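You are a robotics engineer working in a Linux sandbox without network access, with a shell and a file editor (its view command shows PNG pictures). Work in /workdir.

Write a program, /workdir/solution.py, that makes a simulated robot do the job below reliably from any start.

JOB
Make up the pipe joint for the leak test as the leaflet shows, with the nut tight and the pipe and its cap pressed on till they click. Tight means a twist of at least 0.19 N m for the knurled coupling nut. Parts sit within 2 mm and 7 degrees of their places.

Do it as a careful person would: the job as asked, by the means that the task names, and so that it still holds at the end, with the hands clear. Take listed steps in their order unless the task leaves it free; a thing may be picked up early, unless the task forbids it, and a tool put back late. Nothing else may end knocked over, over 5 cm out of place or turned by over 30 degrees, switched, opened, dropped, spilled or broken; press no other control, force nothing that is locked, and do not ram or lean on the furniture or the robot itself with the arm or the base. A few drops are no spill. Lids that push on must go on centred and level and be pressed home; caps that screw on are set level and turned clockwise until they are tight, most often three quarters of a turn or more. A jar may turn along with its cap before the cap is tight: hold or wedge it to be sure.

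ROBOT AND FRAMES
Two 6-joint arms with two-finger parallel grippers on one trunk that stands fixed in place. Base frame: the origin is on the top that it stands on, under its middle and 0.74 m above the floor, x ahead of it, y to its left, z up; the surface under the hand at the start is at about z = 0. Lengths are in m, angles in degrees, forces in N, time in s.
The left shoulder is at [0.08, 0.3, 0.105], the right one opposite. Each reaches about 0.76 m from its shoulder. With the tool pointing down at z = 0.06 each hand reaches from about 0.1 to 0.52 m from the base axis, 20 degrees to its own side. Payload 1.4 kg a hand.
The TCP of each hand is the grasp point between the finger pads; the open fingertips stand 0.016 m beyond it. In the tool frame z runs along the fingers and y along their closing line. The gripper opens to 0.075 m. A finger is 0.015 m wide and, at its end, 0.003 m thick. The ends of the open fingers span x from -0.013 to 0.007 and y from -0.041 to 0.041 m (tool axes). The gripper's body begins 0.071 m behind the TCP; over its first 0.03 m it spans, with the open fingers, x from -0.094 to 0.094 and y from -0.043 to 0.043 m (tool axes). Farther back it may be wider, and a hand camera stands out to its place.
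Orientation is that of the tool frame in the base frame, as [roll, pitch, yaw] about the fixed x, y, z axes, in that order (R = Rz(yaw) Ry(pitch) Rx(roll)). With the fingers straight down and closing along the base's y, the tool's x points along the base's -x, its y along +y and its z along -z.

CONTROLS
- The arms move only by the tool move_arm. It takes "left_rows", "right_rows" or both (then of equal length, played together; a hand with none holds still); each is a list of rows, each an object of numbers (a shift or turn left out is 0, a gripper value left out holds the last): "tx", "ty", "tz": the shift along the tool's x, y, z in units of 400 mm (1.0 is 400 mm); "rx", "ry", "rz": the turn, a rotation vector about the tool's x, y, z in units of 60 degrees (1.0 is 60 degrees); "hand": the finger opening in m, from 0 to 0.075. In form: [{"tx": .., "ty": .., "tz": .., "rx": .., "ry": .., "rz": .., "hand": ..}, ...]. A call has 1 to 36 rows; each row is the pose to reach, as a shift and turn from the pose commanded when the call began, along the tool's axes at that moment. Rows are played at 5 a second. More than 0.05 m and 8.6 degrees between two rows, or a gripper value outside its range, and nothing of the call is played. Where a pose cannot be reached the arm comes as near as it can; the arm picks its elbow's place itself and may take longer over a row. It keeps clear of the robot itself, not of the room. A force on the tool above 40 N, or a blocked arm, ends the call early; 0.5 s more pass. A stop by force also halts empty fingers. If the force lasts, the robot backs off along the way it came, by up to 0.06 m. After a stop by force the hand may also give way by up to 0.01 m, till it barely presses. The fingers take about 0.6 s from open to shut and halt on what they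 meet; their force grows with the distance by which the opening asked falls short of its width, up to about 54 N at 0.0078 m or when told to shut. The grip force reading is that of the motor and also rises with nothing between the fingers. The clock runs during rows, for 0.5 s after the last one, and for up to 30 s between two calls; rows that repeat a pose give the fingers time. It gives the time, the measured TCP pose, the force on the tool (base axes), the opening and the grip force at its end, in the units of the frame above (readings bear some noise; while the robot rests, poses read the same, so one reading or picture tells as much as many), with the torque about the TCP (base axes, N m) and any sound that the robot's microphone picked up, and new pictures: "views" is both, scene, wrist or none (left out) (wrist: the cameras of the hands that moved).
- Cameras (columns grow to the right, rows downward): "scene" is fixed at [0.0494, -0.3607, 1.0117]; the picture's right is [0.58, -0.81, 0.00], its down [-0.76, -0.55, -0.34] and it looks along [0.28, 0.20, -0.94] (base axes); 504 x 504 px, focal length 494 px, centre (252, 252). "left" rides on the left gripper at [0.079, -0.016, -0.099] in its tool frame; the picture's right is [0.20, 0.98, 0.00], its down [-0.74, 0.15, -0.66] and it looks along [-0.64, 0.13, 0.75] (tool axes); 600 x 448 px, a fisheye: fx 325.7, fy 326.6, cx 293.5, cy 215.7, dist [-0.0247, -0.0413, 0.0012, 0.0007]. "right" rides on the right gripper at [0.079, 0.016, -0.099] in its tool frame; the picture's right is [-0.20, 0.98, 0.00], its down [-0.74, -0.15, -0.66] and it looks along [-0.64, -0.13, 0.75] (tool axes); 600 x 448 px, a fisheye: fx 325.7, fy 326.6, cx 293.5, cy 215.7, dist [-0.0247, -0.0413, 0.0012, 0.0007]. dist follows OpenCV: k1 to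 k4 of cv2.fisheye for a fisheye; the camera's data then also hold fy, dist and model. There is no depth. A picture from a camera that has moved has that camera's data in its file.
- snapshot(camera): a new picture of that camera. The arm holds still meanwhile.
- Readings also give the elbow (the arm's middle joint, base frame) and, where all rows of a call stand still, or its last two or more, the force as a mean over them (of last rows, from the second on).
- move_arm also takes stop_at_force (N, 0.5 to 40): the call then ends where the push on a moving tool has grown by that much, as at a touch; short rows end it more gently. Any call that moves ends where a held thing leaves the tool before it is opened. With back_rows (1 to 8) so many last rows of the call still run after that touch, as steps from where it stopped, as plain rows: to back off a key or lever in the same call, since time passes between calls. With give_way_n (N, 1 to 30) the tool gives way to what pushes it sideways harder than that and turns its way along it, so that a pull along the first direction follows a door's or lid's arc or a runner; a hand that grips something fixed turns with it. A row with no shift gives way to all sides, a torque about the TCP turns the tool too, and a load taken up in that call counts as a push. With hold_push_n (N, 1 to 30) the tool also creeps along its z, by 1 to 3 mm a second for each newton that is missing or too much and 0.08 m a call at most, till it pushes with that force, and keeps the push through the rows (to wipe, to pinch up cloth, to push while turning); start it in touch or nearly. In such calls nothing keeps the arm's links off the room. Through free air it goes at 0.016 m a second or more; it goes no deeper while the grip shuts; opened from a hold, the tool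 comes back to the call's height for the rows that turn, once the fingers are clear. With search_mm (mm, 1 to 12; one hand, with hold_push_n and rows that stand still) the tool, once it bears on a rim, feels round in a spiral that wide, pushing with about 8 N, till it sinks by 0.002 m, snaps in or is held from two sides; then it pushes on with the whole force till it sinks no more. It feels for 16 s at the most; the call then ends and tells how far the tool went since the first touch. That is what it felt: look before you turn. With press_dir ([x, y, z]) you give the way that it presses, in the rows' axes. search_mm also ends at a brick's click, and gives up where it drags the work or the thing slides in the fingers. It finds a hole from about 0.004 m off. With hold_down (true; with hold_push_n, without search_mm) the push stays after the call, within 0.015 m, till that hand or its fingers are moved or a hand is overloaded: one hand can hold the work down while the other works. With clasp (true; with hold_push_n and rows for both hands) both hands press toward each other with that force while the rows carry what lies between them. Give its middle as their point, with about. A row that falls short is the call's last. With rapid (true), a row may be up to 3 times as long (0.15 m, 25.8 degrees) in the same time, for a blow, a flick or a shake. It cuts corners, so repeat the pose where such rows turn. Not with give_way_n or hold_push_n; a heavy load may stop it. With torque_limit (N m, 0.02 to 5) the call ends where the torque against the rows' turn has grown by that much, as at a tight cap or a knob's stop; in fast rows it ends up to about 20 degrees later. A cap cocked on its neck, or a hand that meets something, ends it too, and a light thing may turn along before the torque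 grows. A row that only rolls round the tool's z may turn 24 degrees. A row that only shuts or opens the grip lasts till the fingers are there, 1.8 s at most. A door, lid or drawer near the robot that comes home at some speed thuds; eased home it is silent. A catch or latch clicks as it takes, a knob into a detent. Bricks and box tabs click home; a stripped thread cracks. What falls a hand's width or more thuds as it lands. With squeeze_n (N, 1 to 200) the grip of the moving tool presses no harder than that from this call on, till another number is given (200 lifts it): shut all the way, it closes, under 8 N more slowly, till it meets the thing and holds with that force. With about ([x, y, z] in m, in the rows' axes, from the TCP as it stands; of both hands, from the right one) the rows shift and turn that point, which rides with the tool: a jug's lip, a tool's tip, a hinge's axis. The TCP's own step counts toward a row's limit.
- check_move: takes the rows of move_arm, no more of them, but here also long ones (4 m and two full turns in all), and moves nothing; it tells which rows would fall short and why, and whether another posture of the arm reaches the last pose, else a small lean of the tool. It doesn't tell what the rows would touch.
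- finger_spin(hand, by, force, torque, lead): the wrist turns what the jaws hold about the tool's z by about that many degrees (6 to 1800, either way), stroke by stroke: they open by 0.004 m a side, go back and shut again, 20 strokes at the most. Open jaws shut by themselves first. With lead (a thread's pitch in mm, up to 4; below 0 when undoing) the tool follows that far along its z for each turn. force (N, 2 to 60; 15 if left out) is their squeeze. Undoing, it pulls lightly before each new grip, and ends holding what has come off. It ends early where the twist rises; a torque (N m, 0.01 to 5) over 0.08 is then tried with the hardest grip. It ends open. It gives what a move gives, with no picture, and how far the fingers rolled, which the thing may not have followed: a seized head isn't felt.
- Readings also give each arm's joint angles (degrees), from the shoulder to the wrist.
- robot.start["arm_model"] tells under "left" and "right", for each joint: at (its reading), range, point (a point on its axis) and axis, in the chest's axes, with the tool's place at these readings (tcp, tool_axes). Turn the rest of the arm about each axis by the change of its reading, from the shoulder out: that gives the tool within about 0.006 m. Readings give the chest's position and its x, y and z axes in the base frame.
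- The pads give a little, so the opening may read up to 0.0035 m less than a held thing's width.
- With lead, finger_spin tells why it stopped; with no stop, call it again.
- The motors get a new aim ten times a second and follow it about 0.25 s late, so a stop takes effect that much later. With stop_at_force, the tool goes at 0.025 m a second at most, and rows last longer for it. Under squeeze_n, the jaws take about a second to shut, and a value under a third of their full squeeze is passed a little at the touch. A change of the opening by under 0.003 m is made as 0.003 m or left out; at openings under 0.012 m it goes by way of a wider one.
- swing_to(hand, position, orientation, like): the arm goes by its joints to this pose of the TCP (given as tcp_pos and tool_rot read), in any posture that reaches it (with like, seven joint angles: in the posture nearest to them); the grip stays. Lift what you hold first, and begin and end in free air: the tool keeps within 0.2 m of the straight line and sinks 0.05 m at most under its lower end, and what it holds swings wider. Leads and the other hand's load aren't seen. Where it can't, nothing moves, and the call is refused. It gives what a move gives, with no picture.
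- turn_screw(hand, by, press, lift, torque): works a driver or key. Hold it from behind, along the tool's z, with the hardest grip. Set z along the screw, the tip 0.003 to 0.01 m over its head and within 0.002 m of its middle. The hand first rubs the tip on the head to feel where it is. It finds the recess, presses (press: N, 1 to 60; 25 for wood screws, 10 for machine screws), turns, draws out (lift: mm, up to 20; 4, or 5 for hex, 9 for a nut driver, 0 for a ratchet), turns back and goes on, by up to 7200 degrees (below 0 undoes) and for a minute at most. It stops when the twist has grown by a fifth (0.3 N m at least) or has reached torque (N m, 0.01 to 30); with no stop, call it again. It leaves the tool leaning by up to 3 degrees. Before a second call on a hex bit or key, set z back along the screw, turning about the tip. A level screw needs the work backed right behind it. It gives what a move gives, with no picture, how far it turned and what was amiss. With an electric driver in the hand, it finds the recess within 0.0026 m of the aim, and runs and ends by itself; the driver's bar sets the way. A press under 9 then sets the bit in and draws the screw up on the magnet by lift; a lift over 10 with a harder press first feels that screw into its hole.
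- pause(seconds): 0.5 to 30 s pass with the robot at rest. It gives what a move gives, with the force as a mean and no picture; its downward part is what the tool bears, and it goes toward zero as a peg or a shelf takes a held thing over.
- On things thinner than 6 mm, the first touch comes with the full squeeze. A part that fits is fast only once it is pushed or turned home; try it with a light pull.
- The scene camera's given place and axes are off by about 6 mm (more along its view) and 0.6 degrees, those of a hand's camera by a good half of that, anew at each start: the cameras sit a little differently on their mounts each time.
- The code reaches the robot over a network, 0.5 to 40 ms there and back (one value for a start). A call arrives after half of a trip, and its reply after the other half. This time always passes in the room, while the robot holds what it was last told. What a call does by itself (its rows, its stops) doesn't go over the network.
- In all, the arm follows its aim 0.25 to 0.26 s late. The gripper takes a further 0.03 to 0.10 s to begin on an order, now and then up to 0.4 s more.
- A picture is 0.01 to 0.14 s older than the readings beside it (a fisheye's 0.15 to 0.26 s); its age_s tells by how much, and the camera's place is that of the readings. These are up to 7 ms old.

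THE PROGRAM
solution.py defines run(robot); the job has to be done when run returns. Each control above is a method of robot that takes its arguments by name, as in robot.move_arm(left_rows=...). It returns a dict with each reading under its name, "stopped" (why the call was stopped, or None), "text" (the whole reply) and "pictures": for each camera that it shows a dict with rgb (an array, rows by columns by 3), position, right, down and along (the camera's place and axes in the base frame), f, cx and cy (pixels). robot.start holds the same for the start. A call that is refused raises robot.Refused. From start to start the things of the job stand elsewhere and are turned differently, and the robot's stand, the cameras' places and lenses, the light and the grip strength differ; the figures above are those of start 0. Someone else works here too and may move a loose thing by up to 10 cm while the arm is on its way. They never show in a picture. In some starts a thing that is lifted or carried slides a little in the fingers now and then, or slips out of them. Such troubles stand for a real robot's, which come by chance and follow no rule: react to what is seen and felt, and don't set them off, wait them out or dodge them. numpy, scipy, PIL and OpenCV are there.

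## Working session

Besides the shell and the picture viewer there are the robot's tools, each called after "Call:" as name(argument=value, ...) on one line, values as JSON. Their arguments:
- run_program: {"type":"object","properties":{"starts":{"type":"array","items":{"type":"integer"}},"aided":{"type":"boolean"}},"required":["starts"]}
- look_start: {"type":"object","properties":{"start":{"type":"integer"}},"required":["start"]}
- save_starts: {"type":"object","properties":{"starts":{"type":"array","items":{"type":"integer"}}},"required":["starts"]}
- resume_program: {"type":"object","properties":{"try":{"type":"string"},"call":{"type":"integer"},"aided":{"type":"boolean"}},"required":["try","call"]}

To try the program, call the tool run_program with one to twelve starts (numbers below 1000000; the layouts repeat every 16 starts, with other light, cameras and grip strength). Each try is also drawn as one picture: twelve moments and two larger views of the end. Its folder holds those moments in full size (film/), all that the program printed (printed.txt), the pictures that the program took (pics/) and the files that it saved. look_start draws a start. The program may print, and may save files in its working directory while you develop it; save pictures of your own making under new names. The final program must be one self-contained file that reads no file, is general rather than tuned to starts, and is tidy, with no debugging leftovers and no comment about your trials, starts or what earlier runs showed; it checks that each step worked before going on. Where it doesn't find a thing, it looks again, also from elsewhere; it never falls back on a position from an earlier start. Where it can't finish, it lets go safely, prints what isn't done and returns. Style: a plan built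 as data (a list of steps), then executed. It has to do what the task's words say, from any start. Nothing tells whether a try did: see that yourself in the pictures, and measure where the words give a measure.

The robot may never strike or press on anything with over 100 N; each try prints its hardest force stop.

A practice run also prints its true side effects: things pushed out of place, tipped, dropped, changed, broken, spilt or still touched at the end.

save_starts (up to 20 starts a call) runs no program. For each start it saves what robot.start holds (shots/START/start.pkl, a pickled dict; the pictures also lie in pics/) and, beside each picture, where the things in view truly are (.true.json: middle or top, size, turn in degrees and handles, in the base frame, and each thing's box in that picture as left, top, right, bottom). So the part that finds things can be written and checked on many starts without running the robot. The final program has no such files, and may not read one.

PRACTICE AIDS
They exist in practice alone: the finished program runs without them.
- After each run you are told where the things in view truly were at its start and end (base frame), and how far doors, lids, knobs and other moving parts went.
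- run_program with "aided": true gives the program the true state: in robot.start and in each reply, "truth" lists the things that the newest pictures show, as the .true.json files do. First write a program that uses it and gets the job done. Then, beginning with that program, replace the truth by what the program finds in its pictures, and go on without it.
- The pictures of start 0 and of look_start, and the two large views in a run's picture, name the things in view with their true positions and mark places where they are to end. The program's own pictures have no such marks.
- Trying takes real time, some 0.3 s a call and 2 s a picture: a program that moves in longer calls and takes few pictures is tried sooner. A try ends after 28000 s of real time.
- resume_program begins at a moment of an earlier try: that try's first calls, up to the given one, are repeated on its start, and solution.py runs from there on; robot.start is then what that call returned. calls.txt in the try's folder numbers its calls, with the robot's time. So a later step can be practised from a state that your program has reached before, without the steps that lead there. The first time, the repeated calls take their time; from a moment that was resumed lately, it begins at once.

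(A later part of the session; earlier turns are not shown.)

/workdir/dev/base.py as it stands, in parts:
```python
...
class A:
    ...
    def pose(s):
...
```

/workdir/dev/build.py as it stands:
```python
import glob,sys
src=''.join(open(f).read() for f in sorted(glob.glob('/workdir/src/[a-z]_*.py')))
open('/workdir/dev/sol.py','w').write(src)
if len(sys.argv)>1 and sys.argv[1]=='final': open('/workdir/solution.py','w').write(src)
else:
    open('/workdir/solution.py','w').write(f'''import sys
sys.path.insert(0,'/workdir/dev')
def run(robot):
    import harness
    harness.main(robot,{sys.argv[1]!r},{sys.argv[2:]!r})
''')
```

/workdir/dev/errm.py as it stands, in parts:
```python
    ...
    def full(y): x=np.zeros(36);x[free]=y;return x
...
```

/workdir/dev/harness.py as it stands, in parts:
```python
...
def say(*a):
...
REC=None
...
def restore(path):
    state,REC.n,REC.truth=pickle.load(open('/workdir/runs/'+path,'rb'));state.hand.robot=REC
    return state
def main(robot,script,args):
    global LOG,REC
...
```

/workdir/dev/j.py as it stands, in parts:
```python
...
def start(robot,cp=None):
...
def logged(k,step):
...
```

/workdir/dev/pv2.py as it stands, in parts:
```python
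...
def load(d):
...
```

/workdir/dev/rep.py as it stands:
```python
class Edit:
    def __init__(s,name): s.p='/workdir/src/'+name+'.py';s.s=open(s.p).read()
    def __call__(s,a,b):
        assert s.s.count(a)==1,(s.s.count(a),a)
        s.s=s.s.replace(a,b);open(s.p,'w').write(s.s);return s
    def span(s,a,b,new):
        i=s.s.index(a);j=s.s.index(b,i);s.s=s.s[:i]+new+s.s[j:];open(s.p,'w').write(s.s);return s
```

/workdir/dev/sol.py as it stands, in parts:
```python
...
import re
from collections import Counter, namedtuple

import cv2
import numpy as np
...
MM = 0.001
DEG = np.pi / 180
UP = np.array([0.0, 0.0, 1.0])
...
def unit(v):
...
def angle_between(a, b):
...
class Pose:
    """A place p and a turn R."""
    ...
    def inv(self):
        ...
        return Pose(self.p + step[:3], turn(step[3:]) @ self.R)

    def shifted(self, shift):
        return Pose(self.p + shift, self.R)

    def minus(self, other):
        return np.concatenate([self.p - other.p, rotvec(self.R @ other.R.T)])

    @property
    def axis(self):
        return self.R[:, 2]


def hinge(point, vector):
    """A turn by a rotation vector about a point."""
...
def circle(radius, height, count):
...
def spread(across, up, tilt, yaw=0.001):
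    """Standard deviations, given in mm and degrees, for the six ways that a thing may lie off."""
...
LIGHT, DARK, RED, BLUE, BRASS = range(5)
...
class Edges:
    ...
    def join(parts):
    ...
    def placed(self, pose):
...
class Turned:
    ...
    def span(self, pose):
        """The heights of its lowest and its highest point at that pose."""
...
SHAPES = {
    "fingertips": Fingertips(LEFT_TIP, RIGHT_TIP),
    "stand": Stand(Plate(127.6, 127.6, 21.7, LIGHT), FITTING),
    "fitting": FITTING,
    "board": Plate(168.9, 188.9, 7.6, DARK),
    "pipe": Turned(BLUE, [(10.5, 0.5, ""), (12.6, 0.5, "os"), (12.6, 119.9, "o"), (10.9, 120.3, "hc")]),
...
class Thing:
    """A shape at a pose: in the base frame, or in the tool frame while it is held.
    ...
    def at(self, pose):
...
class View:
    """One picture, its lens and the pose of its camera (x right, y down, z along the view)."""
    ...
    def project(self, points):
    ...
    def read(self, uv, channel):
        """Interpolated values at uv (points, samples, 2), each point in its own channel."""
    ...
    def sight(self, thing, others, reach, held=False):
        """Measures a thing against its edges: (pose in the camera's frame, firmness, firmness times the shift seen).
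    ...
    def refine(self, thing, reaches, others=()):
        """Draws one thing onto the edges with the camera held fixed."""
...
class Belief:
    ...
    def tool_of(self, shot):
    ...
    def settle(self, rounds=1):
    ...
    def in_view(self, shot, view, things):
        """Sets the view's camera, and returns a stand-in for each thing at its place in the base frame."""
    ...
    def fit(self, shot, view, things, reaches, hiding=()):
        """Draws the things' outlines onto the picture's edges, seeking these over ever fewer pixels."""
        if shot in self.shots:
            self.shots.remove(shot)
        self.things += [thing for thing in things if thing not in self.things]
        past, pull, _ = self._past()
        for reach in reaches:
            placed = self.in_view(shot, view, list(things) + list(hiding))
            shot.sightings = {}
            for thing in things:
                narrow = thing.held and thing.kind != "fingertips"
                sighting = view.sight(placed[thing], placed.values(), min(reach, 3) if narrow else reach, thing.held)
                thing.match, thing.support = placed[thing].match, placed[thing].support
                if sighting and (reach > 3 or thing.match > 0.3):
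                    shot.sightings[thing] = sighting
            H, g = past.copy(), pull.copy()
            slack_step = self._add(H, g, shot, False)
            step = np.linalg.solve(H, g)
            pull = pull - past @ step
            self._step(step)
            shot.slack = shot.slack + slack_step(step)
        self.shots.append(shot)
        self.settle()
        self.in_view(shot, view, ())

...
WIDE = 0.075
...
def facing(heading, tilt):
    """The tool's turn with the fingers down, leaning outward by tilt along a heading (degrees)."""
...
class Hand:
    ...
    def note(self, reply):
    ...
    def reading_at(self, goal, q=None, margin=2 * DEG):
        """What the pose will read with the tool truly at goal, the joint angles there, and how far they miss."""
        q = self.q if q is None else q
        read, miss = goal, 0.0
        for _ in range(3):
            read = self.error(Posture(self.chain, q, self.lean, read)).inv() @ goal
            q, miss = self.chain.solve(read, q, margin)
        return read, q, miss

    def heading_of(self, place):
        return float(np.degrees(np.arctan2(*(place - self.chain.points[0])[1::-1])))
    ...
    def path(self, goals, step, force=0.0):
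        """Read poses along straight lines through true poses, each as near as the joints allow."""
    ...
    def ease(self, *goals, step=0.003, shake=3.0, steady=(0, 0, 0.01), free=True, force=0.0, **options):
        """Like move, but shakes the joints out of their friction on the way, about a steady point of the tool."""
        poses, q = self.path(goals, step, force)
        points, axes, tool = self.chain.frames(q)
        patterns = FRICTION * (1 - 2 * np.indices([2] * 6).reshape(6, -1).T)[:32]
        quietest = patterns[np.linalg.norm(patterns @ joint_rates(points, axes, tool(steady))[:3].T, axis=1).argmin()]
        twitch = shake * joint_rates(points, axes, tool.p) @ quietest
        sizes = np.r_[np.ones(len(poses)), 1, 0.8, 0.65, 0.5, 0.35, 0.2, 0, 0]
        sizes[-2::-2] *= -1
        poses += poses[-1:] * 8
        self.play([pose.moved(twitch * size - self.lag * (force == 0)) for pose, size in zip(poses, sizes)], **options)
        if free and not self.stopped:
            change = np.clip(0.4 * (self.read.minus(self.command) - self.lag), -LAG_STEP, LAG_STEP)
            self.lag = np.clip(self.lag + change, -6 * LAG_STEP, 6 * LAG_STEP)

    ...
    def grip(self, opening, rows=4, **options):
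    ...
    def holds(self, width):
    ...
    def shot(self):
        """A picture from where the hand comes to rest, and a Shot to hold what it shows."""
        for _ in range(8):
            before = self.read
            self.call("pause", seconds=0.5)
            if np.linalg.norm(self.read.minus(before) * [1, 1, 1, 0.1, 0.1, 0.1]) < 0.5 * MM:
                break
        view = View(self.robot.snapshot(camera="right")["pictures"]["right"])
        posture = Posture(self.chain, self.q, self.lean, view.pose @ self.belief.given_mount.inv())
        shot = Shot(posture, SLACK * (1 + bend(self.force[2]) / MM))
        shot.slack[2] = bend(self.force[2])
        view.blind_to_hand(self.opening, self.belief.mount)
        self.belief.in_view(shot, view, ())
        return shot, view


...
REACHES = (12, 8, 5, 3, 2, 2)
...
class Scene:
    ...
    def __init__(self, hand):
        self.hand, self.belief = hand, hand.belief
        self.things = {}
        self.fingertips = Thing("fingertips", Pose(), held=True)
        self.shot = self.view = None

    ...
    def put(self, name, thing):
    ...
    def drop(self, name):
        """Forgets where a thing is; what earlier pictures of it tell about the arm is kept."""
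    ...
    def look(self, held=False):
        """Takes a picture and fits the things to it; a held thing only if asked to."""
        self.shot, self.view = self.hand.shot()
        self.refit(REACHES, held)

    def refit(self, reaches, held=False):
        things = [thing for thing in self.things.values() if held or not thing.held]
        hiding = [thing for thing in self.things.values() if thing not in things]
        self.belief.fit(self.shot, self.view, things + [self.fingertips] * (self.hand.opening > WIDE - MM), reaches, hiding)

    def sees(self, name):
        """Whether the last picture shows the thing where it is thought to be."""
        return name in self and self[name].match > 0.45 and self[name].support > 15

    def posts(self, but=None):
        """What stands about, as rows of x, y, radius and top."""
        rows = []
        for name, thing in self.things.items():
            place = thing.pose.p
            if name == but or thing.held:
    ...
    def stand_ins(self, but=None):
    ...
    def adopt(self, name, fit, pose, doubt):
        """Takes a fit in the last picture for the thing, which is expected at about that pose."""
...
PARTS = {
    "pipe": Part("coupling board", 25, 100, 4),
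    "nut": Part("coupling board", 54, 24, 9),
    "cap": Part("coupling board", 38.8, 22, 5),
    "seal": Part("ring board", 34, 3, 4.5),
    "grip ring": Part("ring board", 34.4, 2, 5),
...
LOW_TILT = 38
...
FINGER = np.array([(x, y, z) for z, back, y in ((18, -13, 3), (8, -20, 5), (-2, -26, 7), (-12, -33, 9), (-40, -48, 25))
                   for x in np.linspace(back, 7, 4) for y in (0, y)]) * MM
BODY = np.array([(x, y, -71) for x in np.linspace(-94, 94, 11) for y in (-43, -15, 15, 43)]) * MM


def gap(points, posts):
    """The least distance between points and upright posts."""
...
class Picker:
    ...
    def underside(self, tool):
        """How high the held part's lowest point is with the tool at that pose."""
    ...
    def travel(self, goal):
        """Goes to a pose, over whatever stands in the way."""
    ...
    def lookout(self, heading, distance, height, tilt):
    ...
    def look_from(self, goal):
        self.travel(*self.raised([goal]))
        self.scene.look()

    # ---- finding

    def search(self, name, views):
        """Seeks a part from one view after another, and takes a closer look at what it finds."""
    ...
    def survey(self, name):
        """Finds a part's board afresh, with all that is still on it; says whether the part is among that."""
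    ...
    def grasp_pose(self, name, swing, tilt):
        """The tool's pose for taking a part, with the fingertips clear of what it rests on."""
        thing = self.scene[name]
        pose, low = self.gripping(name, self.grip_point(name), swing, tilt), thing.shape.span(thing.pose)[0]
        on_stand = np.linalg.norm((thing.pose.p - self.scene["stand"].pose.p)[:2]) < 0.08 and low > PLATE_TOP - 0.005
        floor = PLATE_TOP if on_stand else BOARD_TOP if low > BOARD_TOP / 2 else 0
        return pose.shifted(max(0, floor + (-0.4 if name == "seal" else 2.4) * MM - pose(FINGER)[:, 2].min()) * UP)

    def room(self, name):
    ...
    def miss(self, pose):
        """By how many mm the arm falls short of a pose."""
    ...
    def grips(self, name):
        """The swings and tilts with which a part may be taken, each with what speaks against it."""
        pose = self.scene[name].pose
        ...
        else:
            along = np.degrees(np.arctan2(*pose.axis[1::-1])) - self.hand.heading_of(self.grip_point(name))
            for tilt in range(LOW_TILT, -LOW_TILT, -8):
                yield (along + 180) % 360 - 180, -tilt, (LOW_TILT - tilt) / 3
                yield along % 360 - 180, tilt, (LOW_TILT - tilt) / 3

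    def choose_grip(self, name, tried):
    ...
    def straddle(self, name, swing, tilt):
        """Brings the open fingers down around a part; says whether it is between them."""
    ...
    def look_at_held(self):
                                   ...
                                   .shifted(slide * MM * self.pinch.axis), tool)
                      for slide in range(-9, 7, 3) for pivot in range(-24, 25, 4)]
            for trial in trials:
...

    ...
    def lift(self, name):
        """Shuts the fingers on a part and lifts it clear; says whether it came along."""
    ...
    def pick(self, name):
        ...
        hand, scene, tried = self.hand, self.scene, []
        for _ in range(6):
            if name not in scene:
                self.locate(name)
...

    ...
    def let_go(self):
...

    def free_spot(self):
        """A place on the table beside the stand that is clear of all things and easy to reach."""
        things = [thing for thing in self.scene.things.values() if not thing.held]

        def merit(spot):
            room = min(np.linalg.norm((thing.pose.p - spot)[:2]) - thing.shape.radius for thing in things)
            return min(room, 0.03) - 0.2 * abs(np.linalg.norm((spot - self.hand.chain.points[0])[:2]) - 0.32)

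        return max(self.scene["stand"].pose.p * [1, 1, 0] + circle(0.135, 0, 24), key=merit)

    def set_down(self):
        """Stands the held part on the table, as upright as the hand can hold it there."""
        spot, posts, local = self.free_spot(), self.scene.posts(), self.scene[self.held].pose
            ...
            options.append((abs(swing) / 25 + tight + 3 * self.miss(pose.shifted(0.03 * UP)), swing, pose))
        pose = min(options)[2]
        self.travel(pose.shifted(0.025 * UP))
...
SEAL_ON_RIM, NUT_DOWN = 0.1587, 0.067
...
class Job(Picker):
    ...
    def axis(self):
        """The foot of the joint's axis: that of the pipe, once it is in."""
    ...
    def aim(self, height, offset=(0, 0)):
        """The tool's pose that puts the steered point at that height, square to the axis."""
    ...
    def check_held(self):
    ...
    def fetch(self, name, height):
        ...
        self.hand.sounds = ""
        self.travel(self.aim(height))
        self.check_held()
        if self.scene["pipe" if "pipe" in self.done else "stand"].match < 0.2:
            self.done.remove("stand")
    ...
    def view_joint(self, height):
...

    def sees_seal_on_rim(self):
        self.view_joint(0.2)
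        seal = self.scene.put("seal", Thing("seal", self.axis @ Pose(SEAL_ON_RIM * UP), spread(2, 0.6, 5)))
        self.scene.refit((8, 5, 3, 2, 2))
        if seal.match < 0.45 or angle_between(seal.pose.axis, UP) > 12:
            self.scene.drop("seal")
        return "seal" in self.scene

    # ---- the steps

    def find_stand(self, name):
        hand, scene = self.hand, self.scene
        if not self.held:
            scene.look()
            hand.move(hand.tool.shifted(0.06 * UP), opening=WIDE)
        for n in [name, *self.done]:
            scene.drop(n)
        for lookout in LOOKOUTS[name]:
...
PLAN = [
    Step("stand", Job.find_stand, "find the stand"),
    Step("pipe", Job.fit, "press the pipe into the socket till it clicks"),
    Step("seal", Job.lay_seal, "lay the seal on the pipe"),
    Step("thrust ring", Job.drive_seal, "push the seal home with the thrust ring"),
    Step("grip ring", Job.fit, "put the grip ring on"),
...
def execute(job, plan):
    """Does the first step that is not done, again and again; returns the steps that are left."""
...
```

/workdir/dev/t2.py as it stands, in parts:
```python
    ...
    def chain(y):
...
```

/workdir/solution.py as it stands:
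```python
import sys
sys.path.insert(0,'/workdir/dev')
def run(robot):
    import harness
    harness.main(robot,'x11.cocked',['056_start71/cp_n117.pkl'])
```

```bash
cd /workdir/dev; cat > /tmp/a.py <<'E'
import sys,glob;sys.path.insert(0,'/workdir/dev')
from harness import *
run='056_start71'
st,L=pickle.load(open(f'/workdir/runs/{run}/log.pkl','rb'))
job,n,T=pickle.load(open(f'/workdir/runs/{run}/cp_1.pkl','rb'))
pic=[r for k,_,_,r in L if k==n][0]['pictures']['right'];pic={**pic,'rgb':cv2.imdecode(pic['rgb'],1)}
v=View(pic);job.hand.belief.in_view(job.scene.shot,v,())
p=job.scene['pipe'].pose;d=unit((v.pose.p-p.p)*[1,1,0])
z=np.arange(46,120,1.)
uv=v.project(p.p+d*0.0126+z[:,None]*MM*UP)
print(' '.join('%d:%.2f'%a for a in zip(z,v.read(uv[:,None],np.full(len(z),LIGHT))[:,0])))
E
python /tmp/a.py
cat > /tmp/e.py <<'E'
import sys;sys.path.insert(0,'/workdir/dev')
from rep import Edit
Edit('a_head')("from collections import Counter, namedtuple\n","from collections import Counter, namedtuple\nfrom itertools import product\n")
e=Edit('d_belief')
e('''                narrow = thing.held and thing.kind != "fingertips"
                sighting = view.sight(placed[thing], placed.values(), min(reach, 3) if narrow else reach, thing.held)
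''','''                sighting = view.sight(placed[thing], placed.values(), min(reach, 3) if thing.held else reach, thing.held)
''')
e=Edit('f_scene')
e('''        self.fingertips = Thing("fingertips", Pose(), held=True)
''','''        self.fingertips = []
''')
e('''        self.shot, self.view = self.hand.shot()
        self.refit(REACHES, held)
''','''        self.shot, self.view = self.hand.shot()
        if self.hand.wide and not self.fingertips:
            self.find_fingertips()
        self.refit(REACHES, held)

    def find_fingertips(self):
        """Seeks the open fingertips in the last picture; they tell how the camera truly sits on the hand."""
        tool = self.belief.tool_of(self.shot)
        trials = [Thing("fingertips", tool @ Pose(np.array(shift) * MM), spread(6, 6, 0.35, 0.35), held=True)
                  for shift in product((-8, -3, 3, 8), repeat=3)]
        for trial in trials:
            self.view.refine(trial, (9, 6, 4, 3, 2, 2))
        best = max(trials, key=lambda trial: trial.match)
        if best.match > 0.87:
            self.belief.errors[24:27] -= (tool.inv() @ best.pose).p
            self.fingertips = [Thing("fingertips", Pose(), held=True)]
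''')
e('''things + [self.fingertips] * (self.hand.opening > WIDE - MM), reaches, hiding)''','''things + self.fingertips * self.hand.wide, reaches, hiding)''')
e=Edit('e_hand')
e('''    @property
    def clicked(self):''','''    @property
    def wide(self):
        return bool(self.opening > WIDE - MM)

    @property
    def clicked(self):''')
e("        if free and not self.stopped:\n","        if free and not self.stopped and self.force[2] < 2.5:\n")
e=Edit('g_job')
e('''        return pose.shifted(max(0, floor + (-0.4 if name == "seal" else 2.4) * MM - pose(FINGER)[:, 2].min()) * UP)
''','''        clear = 2.4 if name != "seal" else 1.6 if low > floor + 0.006 else -0.4
        return pose.shifted(max(0, floor + clear * MM - pose(FINGER)[:, 2].min()) * UP)
''')
e("for slide in range(-9, 7, 3) for pivot","for slide in range(-18, 7, 3) for pivot")
e=Edit('h_joint')
e('''        self.travel(self.aim(height))
        self.check_held()
        if self.scene["pipe" if''','''        for _ in range(3):
            self.travel(self.aim(height))
            self.check_held()
            if np.linalg.norm(self.place - height * UP) < 0.01:
                break
        if self.scene["pipe" if''')
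e.span("    def sees_seal_on_rim(self):","    # ---- the steps",'''    def sees_seal_on_rim(self):
        """Whether the seal lies on the pipe's rim or hangs cocked around it."""
        scene = self.scene
        scene.drop("seal")
        self.view_joint(0.2)
        middle, others = self.axis((SEAL_ON_RIM + 0.003) * UP), scene.stand_ins()
        poses = [self.axis @ Pose(SEAL_ON_RIM * UP)]
        poses += [(hinge(middle, lean) @ poses[0]).shifted(-0.003 * UP) for lean in circle(22 * DEG, 0, 12)]
        fits = [Thing("seal", pose, spread(2, 0.6 if pose is poses[0] else 2, 5)) for pose in poses]
        for fit in fits:
            scene.view.refine(fit, (8, 5, 3, 2, 2), others)
        best = max(fits, key=lambda fit: fit.match * fit.support * (1.15 if fit is fits[0] else 1))
        if best.match > 0.45 and np.linalg.norm((best.pose(0.003 * UP) - middle)[:2]) < 0.006:
            scene.put("seal", best)
        return "seal" in scene

''')
E
python /tmp/e.py; python build.py j.go 0 2; grep -n "fingertips" sol.py j.py | cut -c1-140
```

```text
46:0.04 47:0.05 48:0.06 49:0.07 50:0.08 51:0.09 52:0.10 53:0.11 54:0.11 55:0.12 56:0.13 57:0.13 58:0.14 59:0.14 60:0.14 61:0.15 62:0.15 63:0.14 64:0.14 65:0.14 66:0.14 67:0.14 68:0.19 69:0.37 70:0.67 71:0.77 72:0.57 73:0.28 74:0.15 75:0.15 76:0.16 77:0.16 78:0.16 79:0.16 80:0.16 81:0.16 82:0.16 83:0.16 84:0.16 85:0.16 86:0.16 87:0.16 88:0.16 89:0.16 90:0.16 91:0.16 92:0.16 93:0.16 94:0.16 95:0.16 96:0.16 97:0.16 98:0.16 99:0.15 100:0.15 101:0.15 102:0.15 103:0.15 104:0.16 105:0.15 106:0.16 107:0.15 108:0.15 109:0.15 110:0.15 111:0.15 112:0.16 113:0.15 114:0.15 115:0.15 116:0.15 117:0.15 118:0.15 119:0.15
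sol.py:302:    """The outlines of the two wide open fingertips as the hand's own camera sees them; mm in the tool frame."""
sol.py:338:    "fingertips": Fingertips(LEFT_TIP, RIGHT_TIP),
sol.py:1015:        self.fingertips = []
sol.py:1047:        if self.hand.wide and not self.fingertips:
sol.py:1048:            self.find_fingertips()
sol.py:1051:    def find_fingertips(self):
sol.py:1052:        """Seeks the open fingertips in the last picture; they tell how the camera truly sits on the hand."""
sol.py:1054:        trials = [Thing("fingertips", tool @ Pose(np.array(shift) * MM), spread(6, 6, 0.35, 0.35), held=True)
sol.py:1061:            self.fingertips = [Thing("fingertips", Pose(), held=True)]
sol.py:1066:        self.belief.fit(self.shot, self.view, things + self.fingertips * self.hand.wide, reaches, hiding)
sol.py:1198:# The most that the tool may lean (degrees) with its fingertips near the table.
sol.py:1305:        """The tool's pose for taking a part, with the fingertips clear of what it rests on."""
sol.py:1419:        """Draws the seal up; lowers it again if it has slid towards the fingertips."""
sol.py:1518:    no push is harder than most. The fingertips, opened by tips, can push on its face (mm over its foot).
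sol.py:1558:        """In the tool frame: the foot of the held part, or else the point between the fingertips."""
sol.py:1673:        """Pushes a part that is on the joint home with the fingertips."""
```

```bash
cd /workdir/dev; cat > /tmp/e.py <<'E'
import sys;sys.path.insert(0,'/workdir/dev')
from rep import Edit
e=Edit('f_scene')
e('''                return self.adopt(name, fit, fit.pose.shifted((0.004 - low) * UP), spread(100, 6, 6, 10))
''','''                if name == "pipe":
                    fit = fit.at(max(fit.pose, fit.pose @ Pose(shape.height * UP, np.diag([1, -1, -1])), key=self._mark))
                return self.adopt(name, fit, fit.pose.shifted((0.004 - low) * UP), spread(100, 6, 6, 10))

    def _mark(self, pose):
        """How bright a lying pipe is where its white mark would be."""
        uv = self.view.project(pose((PIPE_MARK + np.linspace(-4, 4, 9)[:, None] * MM) * UP) + SHAPES["pipe"].radius * UP)
        return self.view.read(uv[None], np.array([LIGHT])).max()
''')
e('''LEAST_MATCH =''','''PIPE_MARK = 0.0707
LEAST_MATCH =''')
E
python /tmp/e.py
python - <<'E'
s=open('harness.py').read()
s=s.replace("state.hand.robot=REC\n","state.hand.robot=REC\n    if isinstance(state.scene.fingertips,Thing): state.scene.fingertips=[state.scene.fingertips]\n")
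open('harness.py','w').write(s)
E
python build.py j.go 0 99 051_start60/cp_n426.pkl
```

```text
(no output)
```

Call:
resume_program(try="051_start60", call=426, aided=true)

```text
start 60: the program ran to its end; ended at 1436 s after 509 calls; force stops 0; side effects: none; picture: runs/063_start60/film.png
truly, at the start (base frame, m): fitting stand middle [0.33, -0.2, 0.043], turned -90.0 degrees; rubber seal middle [0.3, 0.04, 0.023], turned -90.0 degrees; thrust ring middle [0.3, 0.12, 0.022], turned -90.0 degrees; grip ring middle [0.39, 0.04, 0.023], turned -90.0 degrees; pipe liner middle [0.39, 0.12, 0.022], turned -90.0 degrees; marked pipe middle [0.382, -0.51, 0.068], turned -92.0 degrees; knurled coupling nut middle [0.308, -0.523, 0.029], turned -128.0 degrees; push-on cap middle [0.385, -0.43, 0.031], turned -92.0 degrees; coupling board middle [0.334, -0.468, 0.014], turned -92.0 degrees; ring board middle [0.345, 0.08, 0.012], turned -90.0 degrees
truly, at the end (base frame, m): fitting stand middle [0.33, -0.2, 0.043], turned -90.0 degrees; rubber seal middle [0.318, -0.2, 0.073], turned -124.0 degrees; thrust ring middle [0.317, -0.2, 0.081], turned -129.0 degrees; grip ring middle [0.317, -0.2, 0.094], turned -115.0 degrees; pipe liner middle [0.316, -0.2, 0.15], turned 30.0 degrees; marked pipe middle [0.317, -0.2, 0.1], turned -36.0 degrees; knurled coupling nut middle [0.317, -0.2, 0.088], turned -100.0 degrees; push-on cap middle [0.317, -0.2, 0.161], turned -49.0 degrees; coupling board middle [0.334, -0.467, 0.014], turned -92.0 degrees; ring board middle [0.345, 0.08, 0.012], turned -90.0 degrees; pipe joint leaflet middle [0.61, -0.247, 0.133], turned -82.0 degrees
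Trouble with the step 'push the liner into the pipe': the liner could not be picked up.
Trouble with the step 'push the liner into the pipe': the liner could not be picked up.
```

```bash
cd /workdir/dev; python l2.py 63_60 | grep -E "choose|straddle|lift|set_down|TROUBLE|search|survey|pick" | cut -c1-100 | tr '\n' ';' | sed 's/  > //g' | cut -c1-2500; echo; python l2.py 63_60 426 490 | cut -c1-170
```

```text
search liner -> True;choose_grip liner -> (np.float64(38.045309320826846), 10);straddle liner 38.045309320826846 10 -> True;lift liner -> True;set_down -> None;search liner -> True;choose_grip liner -> (np.float64(11.339598766366294), -14);straddle liner 11.339598766366294 -14 -> True;lift liner -> True;set_down -> None;search liner -> True;choose_grip liner -> (np.float64(13.449073156218532), -14);straddle liner 13.449073156218532 -14 -> True;lift liner -> True;set_down -> None;search liner -> True;choose_grip liner -> (np.float64(13.823556018838104), -14);straddle liner 13.823556018838104 -14 -> True;lift liner -> True;set_down -> None;search liner -> True;choose_grip liner -> (np.float64(13.335425532891378), -14);straddle liner 13.335425532891378 -14 -> True;lift liner -> True;set_down -> None;search liner -> True;choose_grip liner -> (np.float64(13.273734790500413), -14);straddle liner 13.273734790500413 -14 -> True;lift liner -> True;set_down -> None;TROUBLE the liner could not be picked up;search liner -> True;choose_grip liner -> (np.float64(14.080968286192615), -14);straddle liner 14.080968286192615 -14 -> True;lift liner -> True;set_down -> None;search liner -> True;choose_grip liner -> (np.float64(5.352372954806981), -14);straddle liner 5.352372954806981 -14 -> True;lift liner -> True;set_down -> None;search liner -> True;choose_grip liner -> (np.float64(12.846976147859777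), -14);straddle liner 12.846976147859777 -14 -> True;lift liner -> True;set_down -> None;search liner -> True;choose_grip liner -> (np.float64(13.131910376194753), -6);straddle liner 13.131910376194753 -6 -> True;lift liner -> True;set_down -> None;search liner -> True;choose_grip liner -> (np.float64(3.8700675768465373), -6);straddle liner 3.8700675768465373 -6 -> True;lift liner -> True;set_down -> None;search liner -> True;choose_grip liner -> (np.float64(14.143898735246381), 38);straddle liner 14.143898735246381 38 -> True;lift liner -> False;TROUBLE the liner could not be picked up;search liner -> True;choose_grip liner -> (np.float64(20.238281598801365), 38);straddle liner 20.238281598801365 38 -> True;lift liner -> True;set_down -> None;search liner -> True;choose_grip liner -> (0, 15);straddle liner 0 15 -> True;lift liner -> True;pick liner -> None;choose_grip cap -> (0, 15);straddle cap 0 15 -> True;lift cap -> True;pick cap -> None;

#427 4 z210.4 F-1,0,-0 o75.0/0 @429 | sta.86/40 pip.71/62 nut.91/96 cap.94/75
  > measure liner 0.1365 0.16 -> None
#430 9 z201.2 F-2,-2,-3 o75.0/0 @433 | sta1.00/13 nut1.00/21
  > find liner -> True
#434 7 z173.4 F-1,-1,-1 o75.0/0 @436 | lin.79/37
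  > search liner -> True
  > choose_grip liner -> (np.float64(38.045309320826846), 10)
#437 10 z76.1 F-3,-2,-1 o75.0/0 @439 | lin.97/73
#440 11 h38.4 z55.0 F2,2,0 o38.0/0 @442 | lin.96/81
#443 17 z25.6 F1,0,0 o38.0/0 @445 | lin.90/93
#446 9 z25.5 F2,1,1 o38.0/0 @448 | lin.90/93
#449 9 z25.6 F1,0,2 o38.0/0 @451 | lin.90/93
#452 9 z25.6 F-0,-0,2 o38.0/0 @454 | lin.89/92
#455 9 z25.1 F2,1,2 o38.0/0 @458 | lin.88/91
  > straddle liner 38.045309320826846 10 -> True
#459 4 h0.0 z25.3 F0,0,2 o21.6/51
#460 19 z47.5 F2,2,1 o21.6/50 @462 | lin.80/81 liner loc [ 1.0 .4 13.6] tilt 86.3 foot [155.3 113.0 31.7] T(425 -25 z14 t84 y177)
  > lift liner -> True
#463 21 z63.5 F-0,0,1 o21.6/51 @465 | lin.80/81 liner loc [ 1.0 .4 13.6] tilt 58.6 foot [ 18.4 -133.8 35.6] T(396 -316 z22 t57 y154)
#466 17 z34.9 F-1,-0,0 o21.6/51
#467 4 h36.4 z34.5 F-0,-0,-0 o36.6/0
#468 5 z62.2 F0,1,-1 o36.6/0
#469 4 h75.0 z62.6 F0,-0,-0 o74.6/0
  > set_down -> None
#470 14 z199.0 F-2,-1,-0 o74.6/0 @472 | sta.93/14 pip.74/58 nut.93/42 cap.96/91
  > find liner -> True
#473 5 z176.0 F-3,0,-2 o74.6/0 @475 | sta1.00/25 nut1.00/17 cap.95/100 lin1.00/47
  > search liner -> True
  > choose_grip liner -> (np.float64(11.339598766366294), -14)
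#476 11 z72.0 F1,0,0 o74.6/0 @478 | sta.98/50 nut1.00/21 cap.94/127 lin.97/67
#479 11 h38.4 z55.8 F-2,0,0 o38.6/0 the right forearm leant on something, up to 6 N @481 | sta1.00/46 cap.94/132 lin.96/72
#482 16 z22.0 F-3,-1,1 o38.6/0 the right forearm leant on something, up to 12 N @484 | sta1.00/40 cap.89/122 lin.93/86
#485 9 z20.3 F1,1,0 o38.6/0 @487 | sta1.00/41 cap.92/122 lin.94/88
  > straddle liner 11.339598766366294 -14 -> True
#488 4 h0.0 z20.2 F-2,-0,1 o21.7/51
#489 19 z40.6 F1,0,-1 o21.7/51
```

```bash
cd /workdir/dev; cat > /tmp/a.py <<'E'
import sys,glob;sys.path.insert(0,'/workdir/dev')
from harness import *
st,L=pickle.load(open('/workdir/runs/063_start60/log.pkl','rb'))
for n,name,kw,r in L:
    if n in (455,463,466,482): print(n,r['right_tcp_pos'],r['right_tool_rot'],r['right_joint angles'],r['right_elbow'])
job,n,T=pickle.load(open('/workdir/runs/056_start71/cp_1.pkl','rb'))
h=job.hand;print(np.degrees(h.chain.range).round().tolist(), h.chain.points.round(3).tolist())
for z in (0.03,0.11):
  for rad in (0.2,0.26,0.32,0.38,0.44):
    row=[]
    for swing in (-135,-105,-90,-60,-30,0,30,60,90,105,135):
        ok=[t for t in range(-70,91,5) if job.miss(Pose(h.chain.points[0]*[1,1,0]+[rad,0,z],facing(swing,t)))<1]
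        row.append('%d:%s'%(swing,'%d..%d'%(min(ok),max(ok)) if ok else '-'))
    print(z,rad,' '.join(row))
E
python /tmp/a.py
```

```text
455 [0.4276, -0.0124, 0.0251] [178.9, 13.1, -106.9] [38.1, 45.5, 0.0, 62.8, 61.5, 81.7, -34.4] [0.2239, -0.171, 0.2901]
463 [0.3991, -0.3163, 0.0635] [177.2, 40.0, -171.2] [-7.5, -6.7, 0.0, 131.3, 17.2, 76.9, -12.8] [0.0488, -0.299, 0.3668]
466 [0.4007, -0.3138, 0.0349] [176.8, 40.0, -171.9] [-7.1, -3.5, 0.0, 135.7, 9.4, 77.1, -11.9] [0.0639, -0.3, 0.369]
482 [0.4108, -0.3107, 0.022] [179.0, -12.2, -174.4] [-0.8, 42.3, 0.0, 73.4, 76.4, 90.3, -6.3] [0.258, -0.3029, 0.3]
[[-148.0, 173.0], [-88.0, 118.0], [48.0, 175.0], [-88.0, 88.0], [2.0, 178.0], [-118.0, 118.0]] [[0.06, -0.3, 0.064], [0.072, -0.316, 0.105], [0.08, -0.326, 0.369], [0.233, -0.527, 0.362], [0.257, -0.558, 0.288], [0.233, -0.527, 0.253]]
0.03 0.2 -135:-70..-15 -105:-70..20 -90:-70..35 -60:-55..65 -30:-40..65 0:-35..55 30:-40..65 60:-55..65 90:-70..35 105:-70..20 135:-70..-15
0.03 0.26 -135:-70..-25 -105:-70..25 -90:-70..45 -60:-45..75 -30:-30..70 0:-30..60 30:-30..70 60:-45..75 90:-70..40 105:-70..25 135:-70..-30
0.03 0.32 -135:- -105:-70..25 -90:-65..45 -60:-35..85 -30:-20..80 0:-20..70 30:-20..80 60:-35..80 90:-65..45 105:-70..25 135:-
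0.03 0.38 -135:- -105:-70..30 -90:-60..50 -60:-25..90 -30:-10..85 0:-10..80 30:-10..85 60:-25..85 90:-60..50 105:-70..25 135:-
0.03 0.44 -135:- -105:-70..25 -90:-50..50 -60:-5..90 -30:5..85 0:5..80 30:5..85 60:-5..90 90:-50..50 105:-70..30 135:-
0.11 0.2 -135:-70..-15 -105:-70..20 -90:-50..35 -60:-25..65 -30:-15..85 0:-15..70 30:-15..85 60:-25..65 90:-50..35 105:-70..20 135:-70..-15
0.11 0.26 -135:-70..-25 -105:-70..25 -90:-50..40 -60:-20..75 -30:-10..80 0:-10..75 30:-10..80 60:-20..75 90:-50..40 105:-70..25 135:-70..-30
0.11 0.32 -135:- -105:-70..25 -90:-50..45 -60:-15..85 -30:-5..90 0:-5..80 30:-5..90 60:-15..80 90:-50..45 105:-70..25 135:-
0.11 0.38 -135:- -105:-70..15 -90:-40..35 -60:-5..90 -30:0..90 0:0..90 30:0..90 60:-5..85 90:-40..35 105:-70..15 135:-
0.11 0.44 -135:- -105:-70..0 -90:- -60:15..90 -30:15..90 0:15..90 30:15..90 60:15..90 90:- 105:-70..0 135:-
```

```bash
cd /workdir/dev; grep -c "leant" ../runs/063_start60/log.txt; grep "leant" ../runs/063_start60/log.txt | sed -E 's/ F .*o 0/ o 0/' | cut -c1-160 | head -5; grep -l leant ../runs/0[45]*/log.txt; cat > /tmp/a.py <<'E'
import json,glob
seen={}
for f in sorted(glob.glob('/workdir/shots/10[01]?/pics/000_scene.true.json'))[:16]:
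    d=json.load(open(f));d=d if isinstance(d,list) else d.get('things',d)
    T={t['name']:t for t in d}
    l=T.get('pipe joint leaflet');print(T['fitting stand']['centre'][:2],l and (l['centre'],l['size'],l['yaw'],l['tilt']))
E
python /tmp/a.py
```

```text
3
#479 move_arm 11 {} hand 0.0384 t 694.7 [0.4119, -0.3099, 0.0558] o 0.0386 0.1 the right forearm leant on something, up to 6 N
#482 move_arm 16 {}  t 699.8 [0.4108, -0.3107, 0.022] o 0.0386 0.2 the right forearm leant on something, up to 12 N
#518 move_arm 9 {}  t 756.7 [0.417, -0.3111, 0.0184] o 0.0387 0.1 the right forearm leant on something, up to 4 N
[0.33, -0.2] None
[0.38, -0.2] None
[0.38, -0.2] None
[0.38, -0.2] None
[0.33, -0.2] None
[0.38, -0.2] None
[0.38, -0.2] None
[0.38, -0.2] ([0.619, -0.184, 0.133], [0.42, 0.193, 0.265], -89.0, 0)
[0.38, -0.2] ([0.62, -0.204, 0.133], [0.42, 0.193, 0.265], -92.0, 0)
[0.38, -0.2] None
[0.38, -0.2] None
[0.28, -0.2] None
[0.38, -0.2] None
[0.38, -0.2] None
[0.33, -0.2] ([0.584, -0.161, 0.133], [0.42, 0.193, 0.265], -89.0, 0)
[0.33, -0.2] None
```

View /workdir/runs/063_start60/film.png

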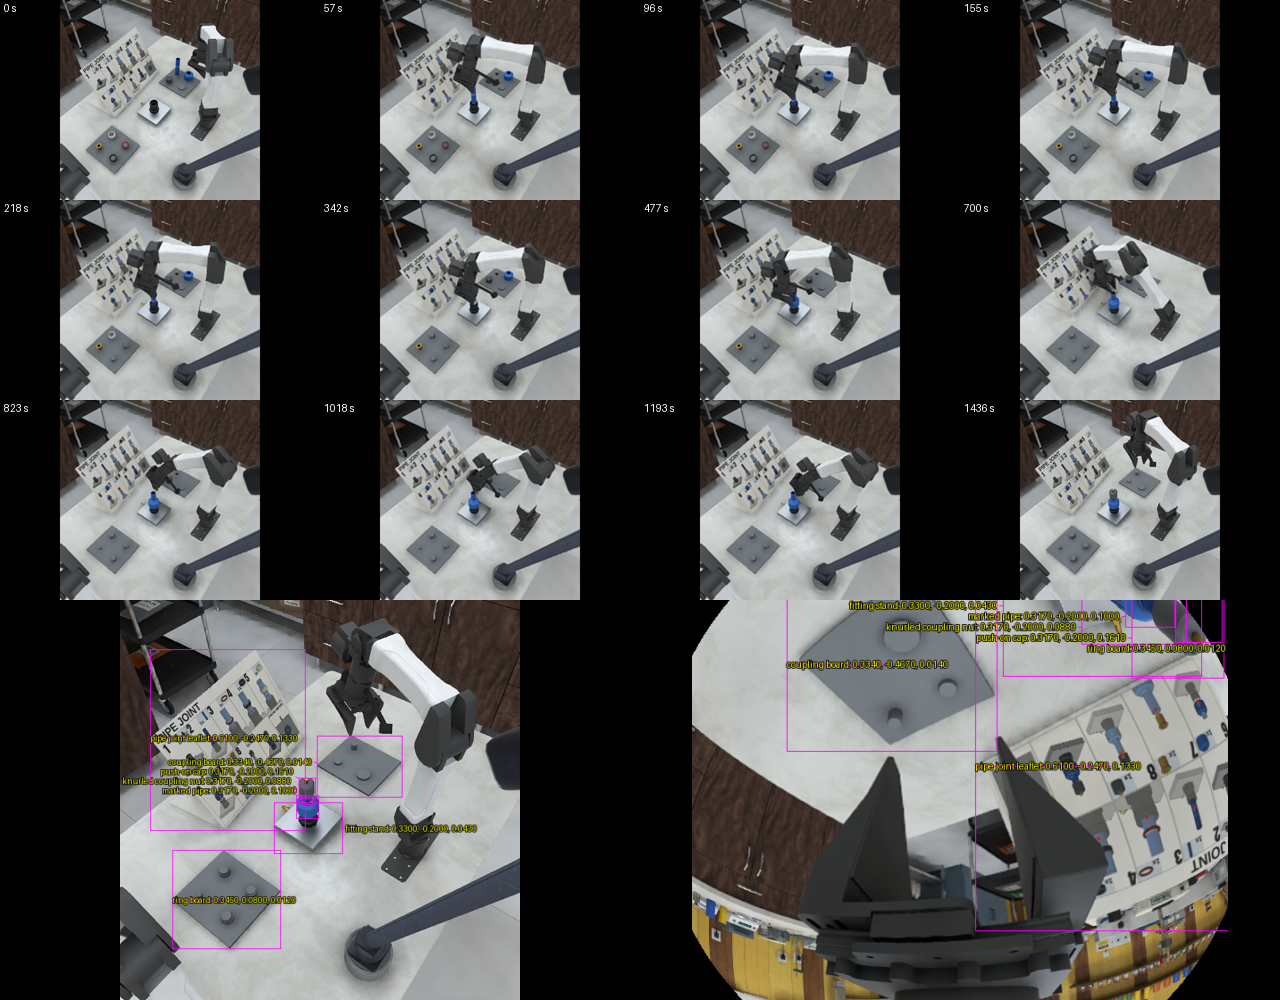

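```bash
cd /workdir/dev; cat > /tmp/e.py <<'E'
import sys;sys.path.insert(0,'/workdir/dev')
from rep import Edit
e=Edit('g_job')
e('''BODY = np.array([(x, y, -71) for x in np.linspace(-94, 94, 11) for y in (-43, -15, 15, 43)]) * MM
''','''BODY = np.array([(x, y, z) for z, half in ((-71, 94), (-100, 94), (-140, 40), (-190, 40))
                 for x in np.linspace(-half, half, 11) for y in (-43, -15, 15, 43)]) * MM
''')
e('''            for tilt in range(LOW_TILT, -LOW_TILT, -8):
                yield (along + 180) % 360 - 180, -tilt, (LOW_TILT - tilt) / 3
                yield along % 360 - 180, tilt, (LOW_TILT - tilt) / 3
''','''            for tilt, cost in ((LOW_TILT, 0), (30, 3), (15, 12), (0, 12), (-15, 12), (-30, 14)):
                yield (along + 180) % 360 - 180, -tilt, cost
                yield along % 360 - 180, tilt, cost
''')
e("[:2]) - 0.32)","[:2]) - 0.28)")
e.span('''        """Stands the held part on the table''','''        pose = min(options)[2]''','''        """Stands the held part on the table; where the hand cannot lean so far, lays it down for a better grip."""
        spot, posts, local = self.free_spot(), self.scene.posts(), self.scene[self.held].pose
        most, spare = (66, 3) if self.held == "pipe" else (LOW_TILT, 24)
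        lying = abs(self.held_tilt) > most + spare
        tilt = np.clip(self.held_tilt - lying * 90 * np.sign(self.held_tilt), -most, most)
        options = []
        for swing in range(-120, 121, 15):
            R = facing(self.hand.heading_of(spot) + swing, tilt)
            pose = Pose(spot - R @ local(SHAPES[self.held].height / 2 * UP) * [1, 1, 0], R)
            pose = pose.shifted(-min(self.underside(pose), pose(FINGER)[:, 2].min()) * UP)
            cost = angle_between(R @ local.axis, spot - self.scene["stand"].pose.p) / 5 if lying else abs(swing) / 25
            tight = max(0, 0.02 - gap(pose(BODY), posts)) / MM
            options.append((cost + tight + 3 * self.miss(pose.shifted(0.03 * UP)), swing, pose))
''')
E
python /tmp/e.py; python build.py j.go 0 7 051_start60/cp_n426.pkl
cat > sm.py <<'E'
import sys,re,glob
d=sorted(glob.glob('/workdir/runs/%03d_start%s'%(int(sys.argv[1].split('_')[0]),sys.argv[1].split('_')[1] if '_' in sys.argv[1] else '*')))
for f in d:
    n=0;out=[]
    for l in open(f+'/log.txt'):
        m=re.match(r'#(\d+) ',l)
        if m: n=int(m.group(1))
        if re.search('choose|straddle.*False|lift.*False|set_down|TROUBLE|search.*True|survey.*False|leant|left the tool|thud|Error',l):
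            l=re.sub(r'np.float64\((-?\d+)[\d.]*\)',r'\1',l.strip()).replace('> ','').replace('choose_grip','grip').replace(' -None','')
            if l.startswith('#'): l=re.sub(r'.* o \S+ \S+ ','',l)
            out.append('%d %s'%(n,l[:90]))
    print(f.split('/')[-1],'; '.join(out))
E
```

```text
(no output)
```

Call:
resume_program(try="051_start60", call=426, aided=true)

```text
start 60: the program ran to its end; ended at 1037 s after 264 calls; force stops 0; side effects: none; picture: runs/064_start60/film.png
truly, at the start (base frame, m): fitting stand middle [0.33, -0.2, 0.043], turned -90.0 degrees; rubber seal middle [0.3, 0.04, 0.023], turned -90.0 degrees; thrust ring middle [0.3, 0.12, 0.022], turned -90.0 degrees; grip ring middle [0.39, 0.04, 0.023], turned -90.0 degrees; pipe liner middle [0.39, 0.12, 0.022], turned -90.0 degrees; marked pipe middle [0.382, -0.51, 0.068], turned -92.0 degrees; knurled coupling nut middle [0.308, -0.523, 0.029], turned -128.0 degrees; push-on cap middle [0.385, -0.43, 0.031], turned -92.0 degrees; coupling board middle [0.334, -0.468, 0.014], turned -92.0 degrees; ring board middle [0.345, 0.08, 0.012], turned -90.0 degrees
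truly, at the end (base frame, m): fitting stand middle [0.33, -0.2, 0.043], turned -90.0 degrees; pipe liner middle [0.317, -0.2, 0.15], turned 134.0 degrees; marked pipe middle [0.317, -0.2, 0.1], turned -37.0 degrees; knurled coupling nut middle [0.317, -0.2, 0.088], turned -100.0 degrees; push-on cap middle [0.385, -0.43, 0.031], turned -92.0 degrees; ring board middle [0.345, 0.08, 0.012], turned -90.0 degrees; pipe joint leaflet middle [0.571, -0.25, 0.133], turned -86.0 degrees; coupling board middle [0.334, -0.467, 0.014], turned -92.0 degrees
Trouble with the step 'push the liner into the pipe': the liner could not be picked up.
```

```bash
cd /workdir/dev; python sm.py 64
```

```text
064_start60 435 search liner -True; 435 grip liner -(33, 15); 467 set_down; 473 search liner -True; 473 grip liner -(34, 0); 496 set_down; 502 search liner -True; 502 grip liner -(66, -38); 519 stopped in row 5 (right hand): the held thing left the tool; the commanded pose is now the; 526 set_down; 532 search liner -True; 532 grip liner -(-15, 38); 552 set_down; 558 search liner -True; 558 grip liner -(-58, -30); 587 set_down; 593 search liner -True; 593 grip liner -(0, 15); 607 stopped in row 8 (right hand): the held thing left the tool; the commanded pose is now the; 609 lift liner -False; 612 TROUBLE the liner could not be picked up; 622 search liner -True; 622 grip liner -(0, 15)
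```

```bash
cd /workdir/dev; cat > tl.py <<'E'
import sys,pickle,glob,numpy as np
run=sorted(glob.glob('/workdir/runs/%03d_start%s'%(int(sys.argv[1].split('_')[0]),sys.argv[1].split('_')[1])))[0]
st,L=pickle.load(open(run+'/log.pkl','rb'));a,b=int(sys.argv[3]),int(sys.argv[4]);last=None
for n,name,kw,r in L:
    if a<=n<=b and name=='move_arm':
        t=[t for t in r.get('truth',[]) if t['name'].endswith(sys.argv[2])]
        s='(%.0f %.0f %.0f t%d y%.0f)'%(*np.array(t[0]['centre'])*1e3,t[0]['tilt'],t[0]['yaw']) if t else ''
        if s!=last: print(n,np.round(np.array(r['right_tcp_pos'])*1e3),np.round(r['right_tool_rot']),np.round(r['right_ft_force']),'o%.1f'%(r['right_opening']*1e3),s)
        last=s
E
python tl.py 64_60 liner 450 622; python l2.py 64_60 505 526 | cut -c1-170;  python l2.py 64_60 596 612 | cut -c1-170
```

```text
451 [427. -13.  26.] [ 178.   18. -112.] [-0. -1.  1.] o38.0 (427 -25 10 t84 y178)
458 [428. -13.  49.] [ 178.   18. -112.] [2. 2. 1.] o21.6 (428 -26 32 t84 y178)
461 [243. -70.  54.] [ 178.   18. -103.] [-0. -0.  1.] o21.6 (248 -85 39 t84 y-173)
464 [243. -68.  25.] [ 178.   17. -103.] [-1. -1. -1.] o21.6 (247 -83 10 t85 y-174)
465 [243. -68.  25.] [ 178.   17. -103.] [-1. -1. -0.] o36.6 (247 -83 10 t84 y-173)
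486 [243. -65.  18.] [179.   3. -97.] [-0. -0.  0.] o21.6 (248 -83 10 t84 y-174)
487 [243. -65.  43.] [179.   3. -97.] [-0.  0. -0.] o21.6 (248 -83 35 t84 y-174)
490 [230. -68.  47.] [-180.   -4.  -59.] [-0. -2.  0.] o21.6 (245 -83 42 t91 y-153)
493 [231. -69.  20.] [-180.   -5.  -58.] [ 1.  0. -0.] o21.7 (245 -83 15 t92 y-154)
494 [230. -69.  20.] [-180.   -5.  -58.] [-1. -1. -0.] o36.7 (249 -89 10 t84 y-136)
515 [232. -73.  20.] [-179.  -35.  -67.] [0. 0. 0.] o21.6 (250 -89 10 t84 y-138)
516 [231. -73.  44.] [-179.  -35.  -67.] [-0. -1. -1.] o21.6 (249 -89 35 t84 y-138)
519 [233. -74. 152.] [-168.  -23.  -69.] [ 0. -0. -0.] o0.0 
542 [327. -31.  26.] [ 175.   39. -155.] [ 0. -1.  0.] o18.3 (336 -33 14 t180 y-66)
543 [326. -33.  50.] [ 175.   39. -155.] [ 0.  0. -0.] o18.3 (335 -35 38 t179 y-66)
546 [232. -82.  46.] [-176.  -35.  -15.] [-0. -0.  1.] o18.1 (245 -83 40 t105 y78)
549 [234. -81.  21.] [-176.  -36.  -15.] [ 0. -1.  0.] o18.1 (247 -82 15 t103 y78)
550 [234. -81.  21.] [-176.  -36.  -15.] [-1. -0.  0.] o36.1 (245 -85 10 t84 y84)
577 [260. -84.  26.] [179. -31. 167.] [ 0. -0.  1.] o21.6 (244 -85 10 t84 y82)
578 [261. -83.  48.] [178. -30. 167.] [ 1.  0. -0.] o21.6 (245 -85 32 t84 y82)
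581 [236. -84.  68.] [ 175.   40. -134.] [-0.  0.  1.] o21.6 (245 -85 42 t16 y161)
584 [236. -81.  41.] [ 175.   40. -135.] [1. 0. 1.] o21.6 (246 -82 15 t15 y162)
585 [236. -82.  41.] [ 175.   40. -135.] [-0.  0.  0.] o36.6 (243 -85 14 t0 y162)
606 [237. -81.  36.] [ 176.   17. -133.] [ 0. -1. -1.] o21.8 (243 -85 14 t0 y163)
607 [238. -82.  55.] [ 177.   17. -133.] [-0.  0. -2.] o0.0 (245 -87 14 t0 y163)
    look stand:0.97/33 liner:0.86/76
#506 11 h38.4 z52.2 F0,-1,-1 o38.7/0 @508 | sta.66/30 lin.89/85
#509 17 z20.0 F1,2,-0 o38.7/0 @511 | sta.77/31 lin.96/110
#512 9 z19.9 F-1,-0,1 o38.7/0 @514 | sta.78/31 lin.94/108
  > straddle liner 66.01926168140292 -38 -> True
#515 4 h0.0 z19.8 F0,0,0 o21.6/52
#516 17 z44.0 F-0,-1,-1 o21.6/51 @518 | lin.90/104 liner loc [-2.2 -.1 16.7] tilt 83.3 foot [-23.0 113.5 31.3] T(249 -89 z17 t84 y-138)
  > lift liner -> True
#519 26 z152.2 F0,-0,-0 o0.0/39 stopped in row 5 (right hand): the held thing left the tool @521 | lin.90/104 liner loc [-2.2 -.1 16.7] tilt 72.8 foot [-17.1 117.0 134.1]
#522 36 z48.1 F0,-1,1 o0.0/40
#523 10 z40.3 F-1,-1,0 o0.0/39
#524 4 h36.4 z40.4 F-0,-0,-0 o36.0/0
#525 4 z68.4 F1,-1,-2 o36.0/0
#526 4 h75.0 z69.1 F-0,-1,-0 o75.0/0
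  > set_down -> None
    look stand:0.69/49 nut:1.00/80 liner:1.00/84
#597 11 h38.4 z55.9 F0,1,0 o38.6/0 @599 | sta.70/51 nut1.00/53 lin1.00/94
#600 13 z35.9 F-1,-1,-0 o38.6/0 @602 | sta.69/55 nut.97/36 lin1.00/102
#603 9 z36.0 F1,0,0 o38.6/0 @605 | sta.66/52 nut1.00/38 lin.99/105
  > straddle liner 0 15 -> True
#606 4 h0.0 z36.0 F0,-1,-1 o21.8/51
#607 17 z54.7 F-0,0,-2 o0.0/39 stopped in row 8 (right hand): the held thing left the tool @609 | lin.13/14 liner loc [ .0 . 1.6 ] tilt .2 foot [-27.5 133.0 17.8] T(245 -
  > lift liner -> False
#610 4 h38.4 z54.4 F-0,0,-0 o38.0/0
#611 4 z81.3 F-2,-0,-2 o38.0/0
#612 4 h75.0 z81.8 F0,-1,-1 o75.0/0
TROUBLE the liner could not be picked up
```

```bash
cd /workdir/dev; cat > /tmp/e.py <<'E'
import sys;sys.path.insert(0,'/workdir/dev')
from rep import Edit
e=Edit('g_job')
e.span('''    def free_spot(self):''','''    def set_down(self):''','''    def free_spot(self):
        """A place on the table that is clear of all things, well away from the joint and easy to reach."""
        things = [thing for thing in self.scene.things.values() if not thing.held]

        def merit(spot):
            room = min(np.linalg.norm((thing.pose.p - spot)[:2]) - thing.shape.radius for thing in things)
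            return min(room, 0.02) + 0.2 * min(np.linalg.norm(spot - self.scene["stand"].pose.p), 0.18)

        return max((self.lookout(heading, distance, 0, 0).p for distance in (0.28, 0.25, 0.22)
                    for heading in range(-10, 70, 5)), key=merit)

''')
e('''        self.scene.look()
        self.hand.ease(pose.shifted(-MM * UP), free=False)
        self.let_go()
''','''        if self.hand.holds(PARTS[self.held].width):
            self.scene.look()
            self.hand.ease(pose.shifted(-MM * UP), free=False)
        self.let_go()
''')
e('''        for _ in range(6):
            if name not in scene:''','''        for _ in range(8):
            if name not in scene:''')
E
python /tmp/e.py
cat > x12.py <<'E'
from harness import *
import j,harness as H
def run(robot):
    job=j.start(robot,'056_start72/cp_n43.pkl');hand=job.hand;H.REC.n=49
    hand.note(robot.start);hand.command=hand.read;job.held=None;job.scene.drop('pipe');job.left_at['pipe']=np.array([0.32,-0.33,0.1])
    for s in hand.belief.shots: s.sightings={t:v for t,v in s.sightings.items() if not t.held}
    hand.belief.things=[t for t in hand.belief.things if not t.held];job.scene.fingertips=[];hand.belief.settle(3)
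    job.scene.look();say('mount',hand.belief.errors[24:]*U,job.scene.fingertips[0].match)
    execute(job,[j.logged(k,s) for k,s in enumerate(PLAN) if k<=2])
E
python build.py x12.run
```

```text
(no output)
```

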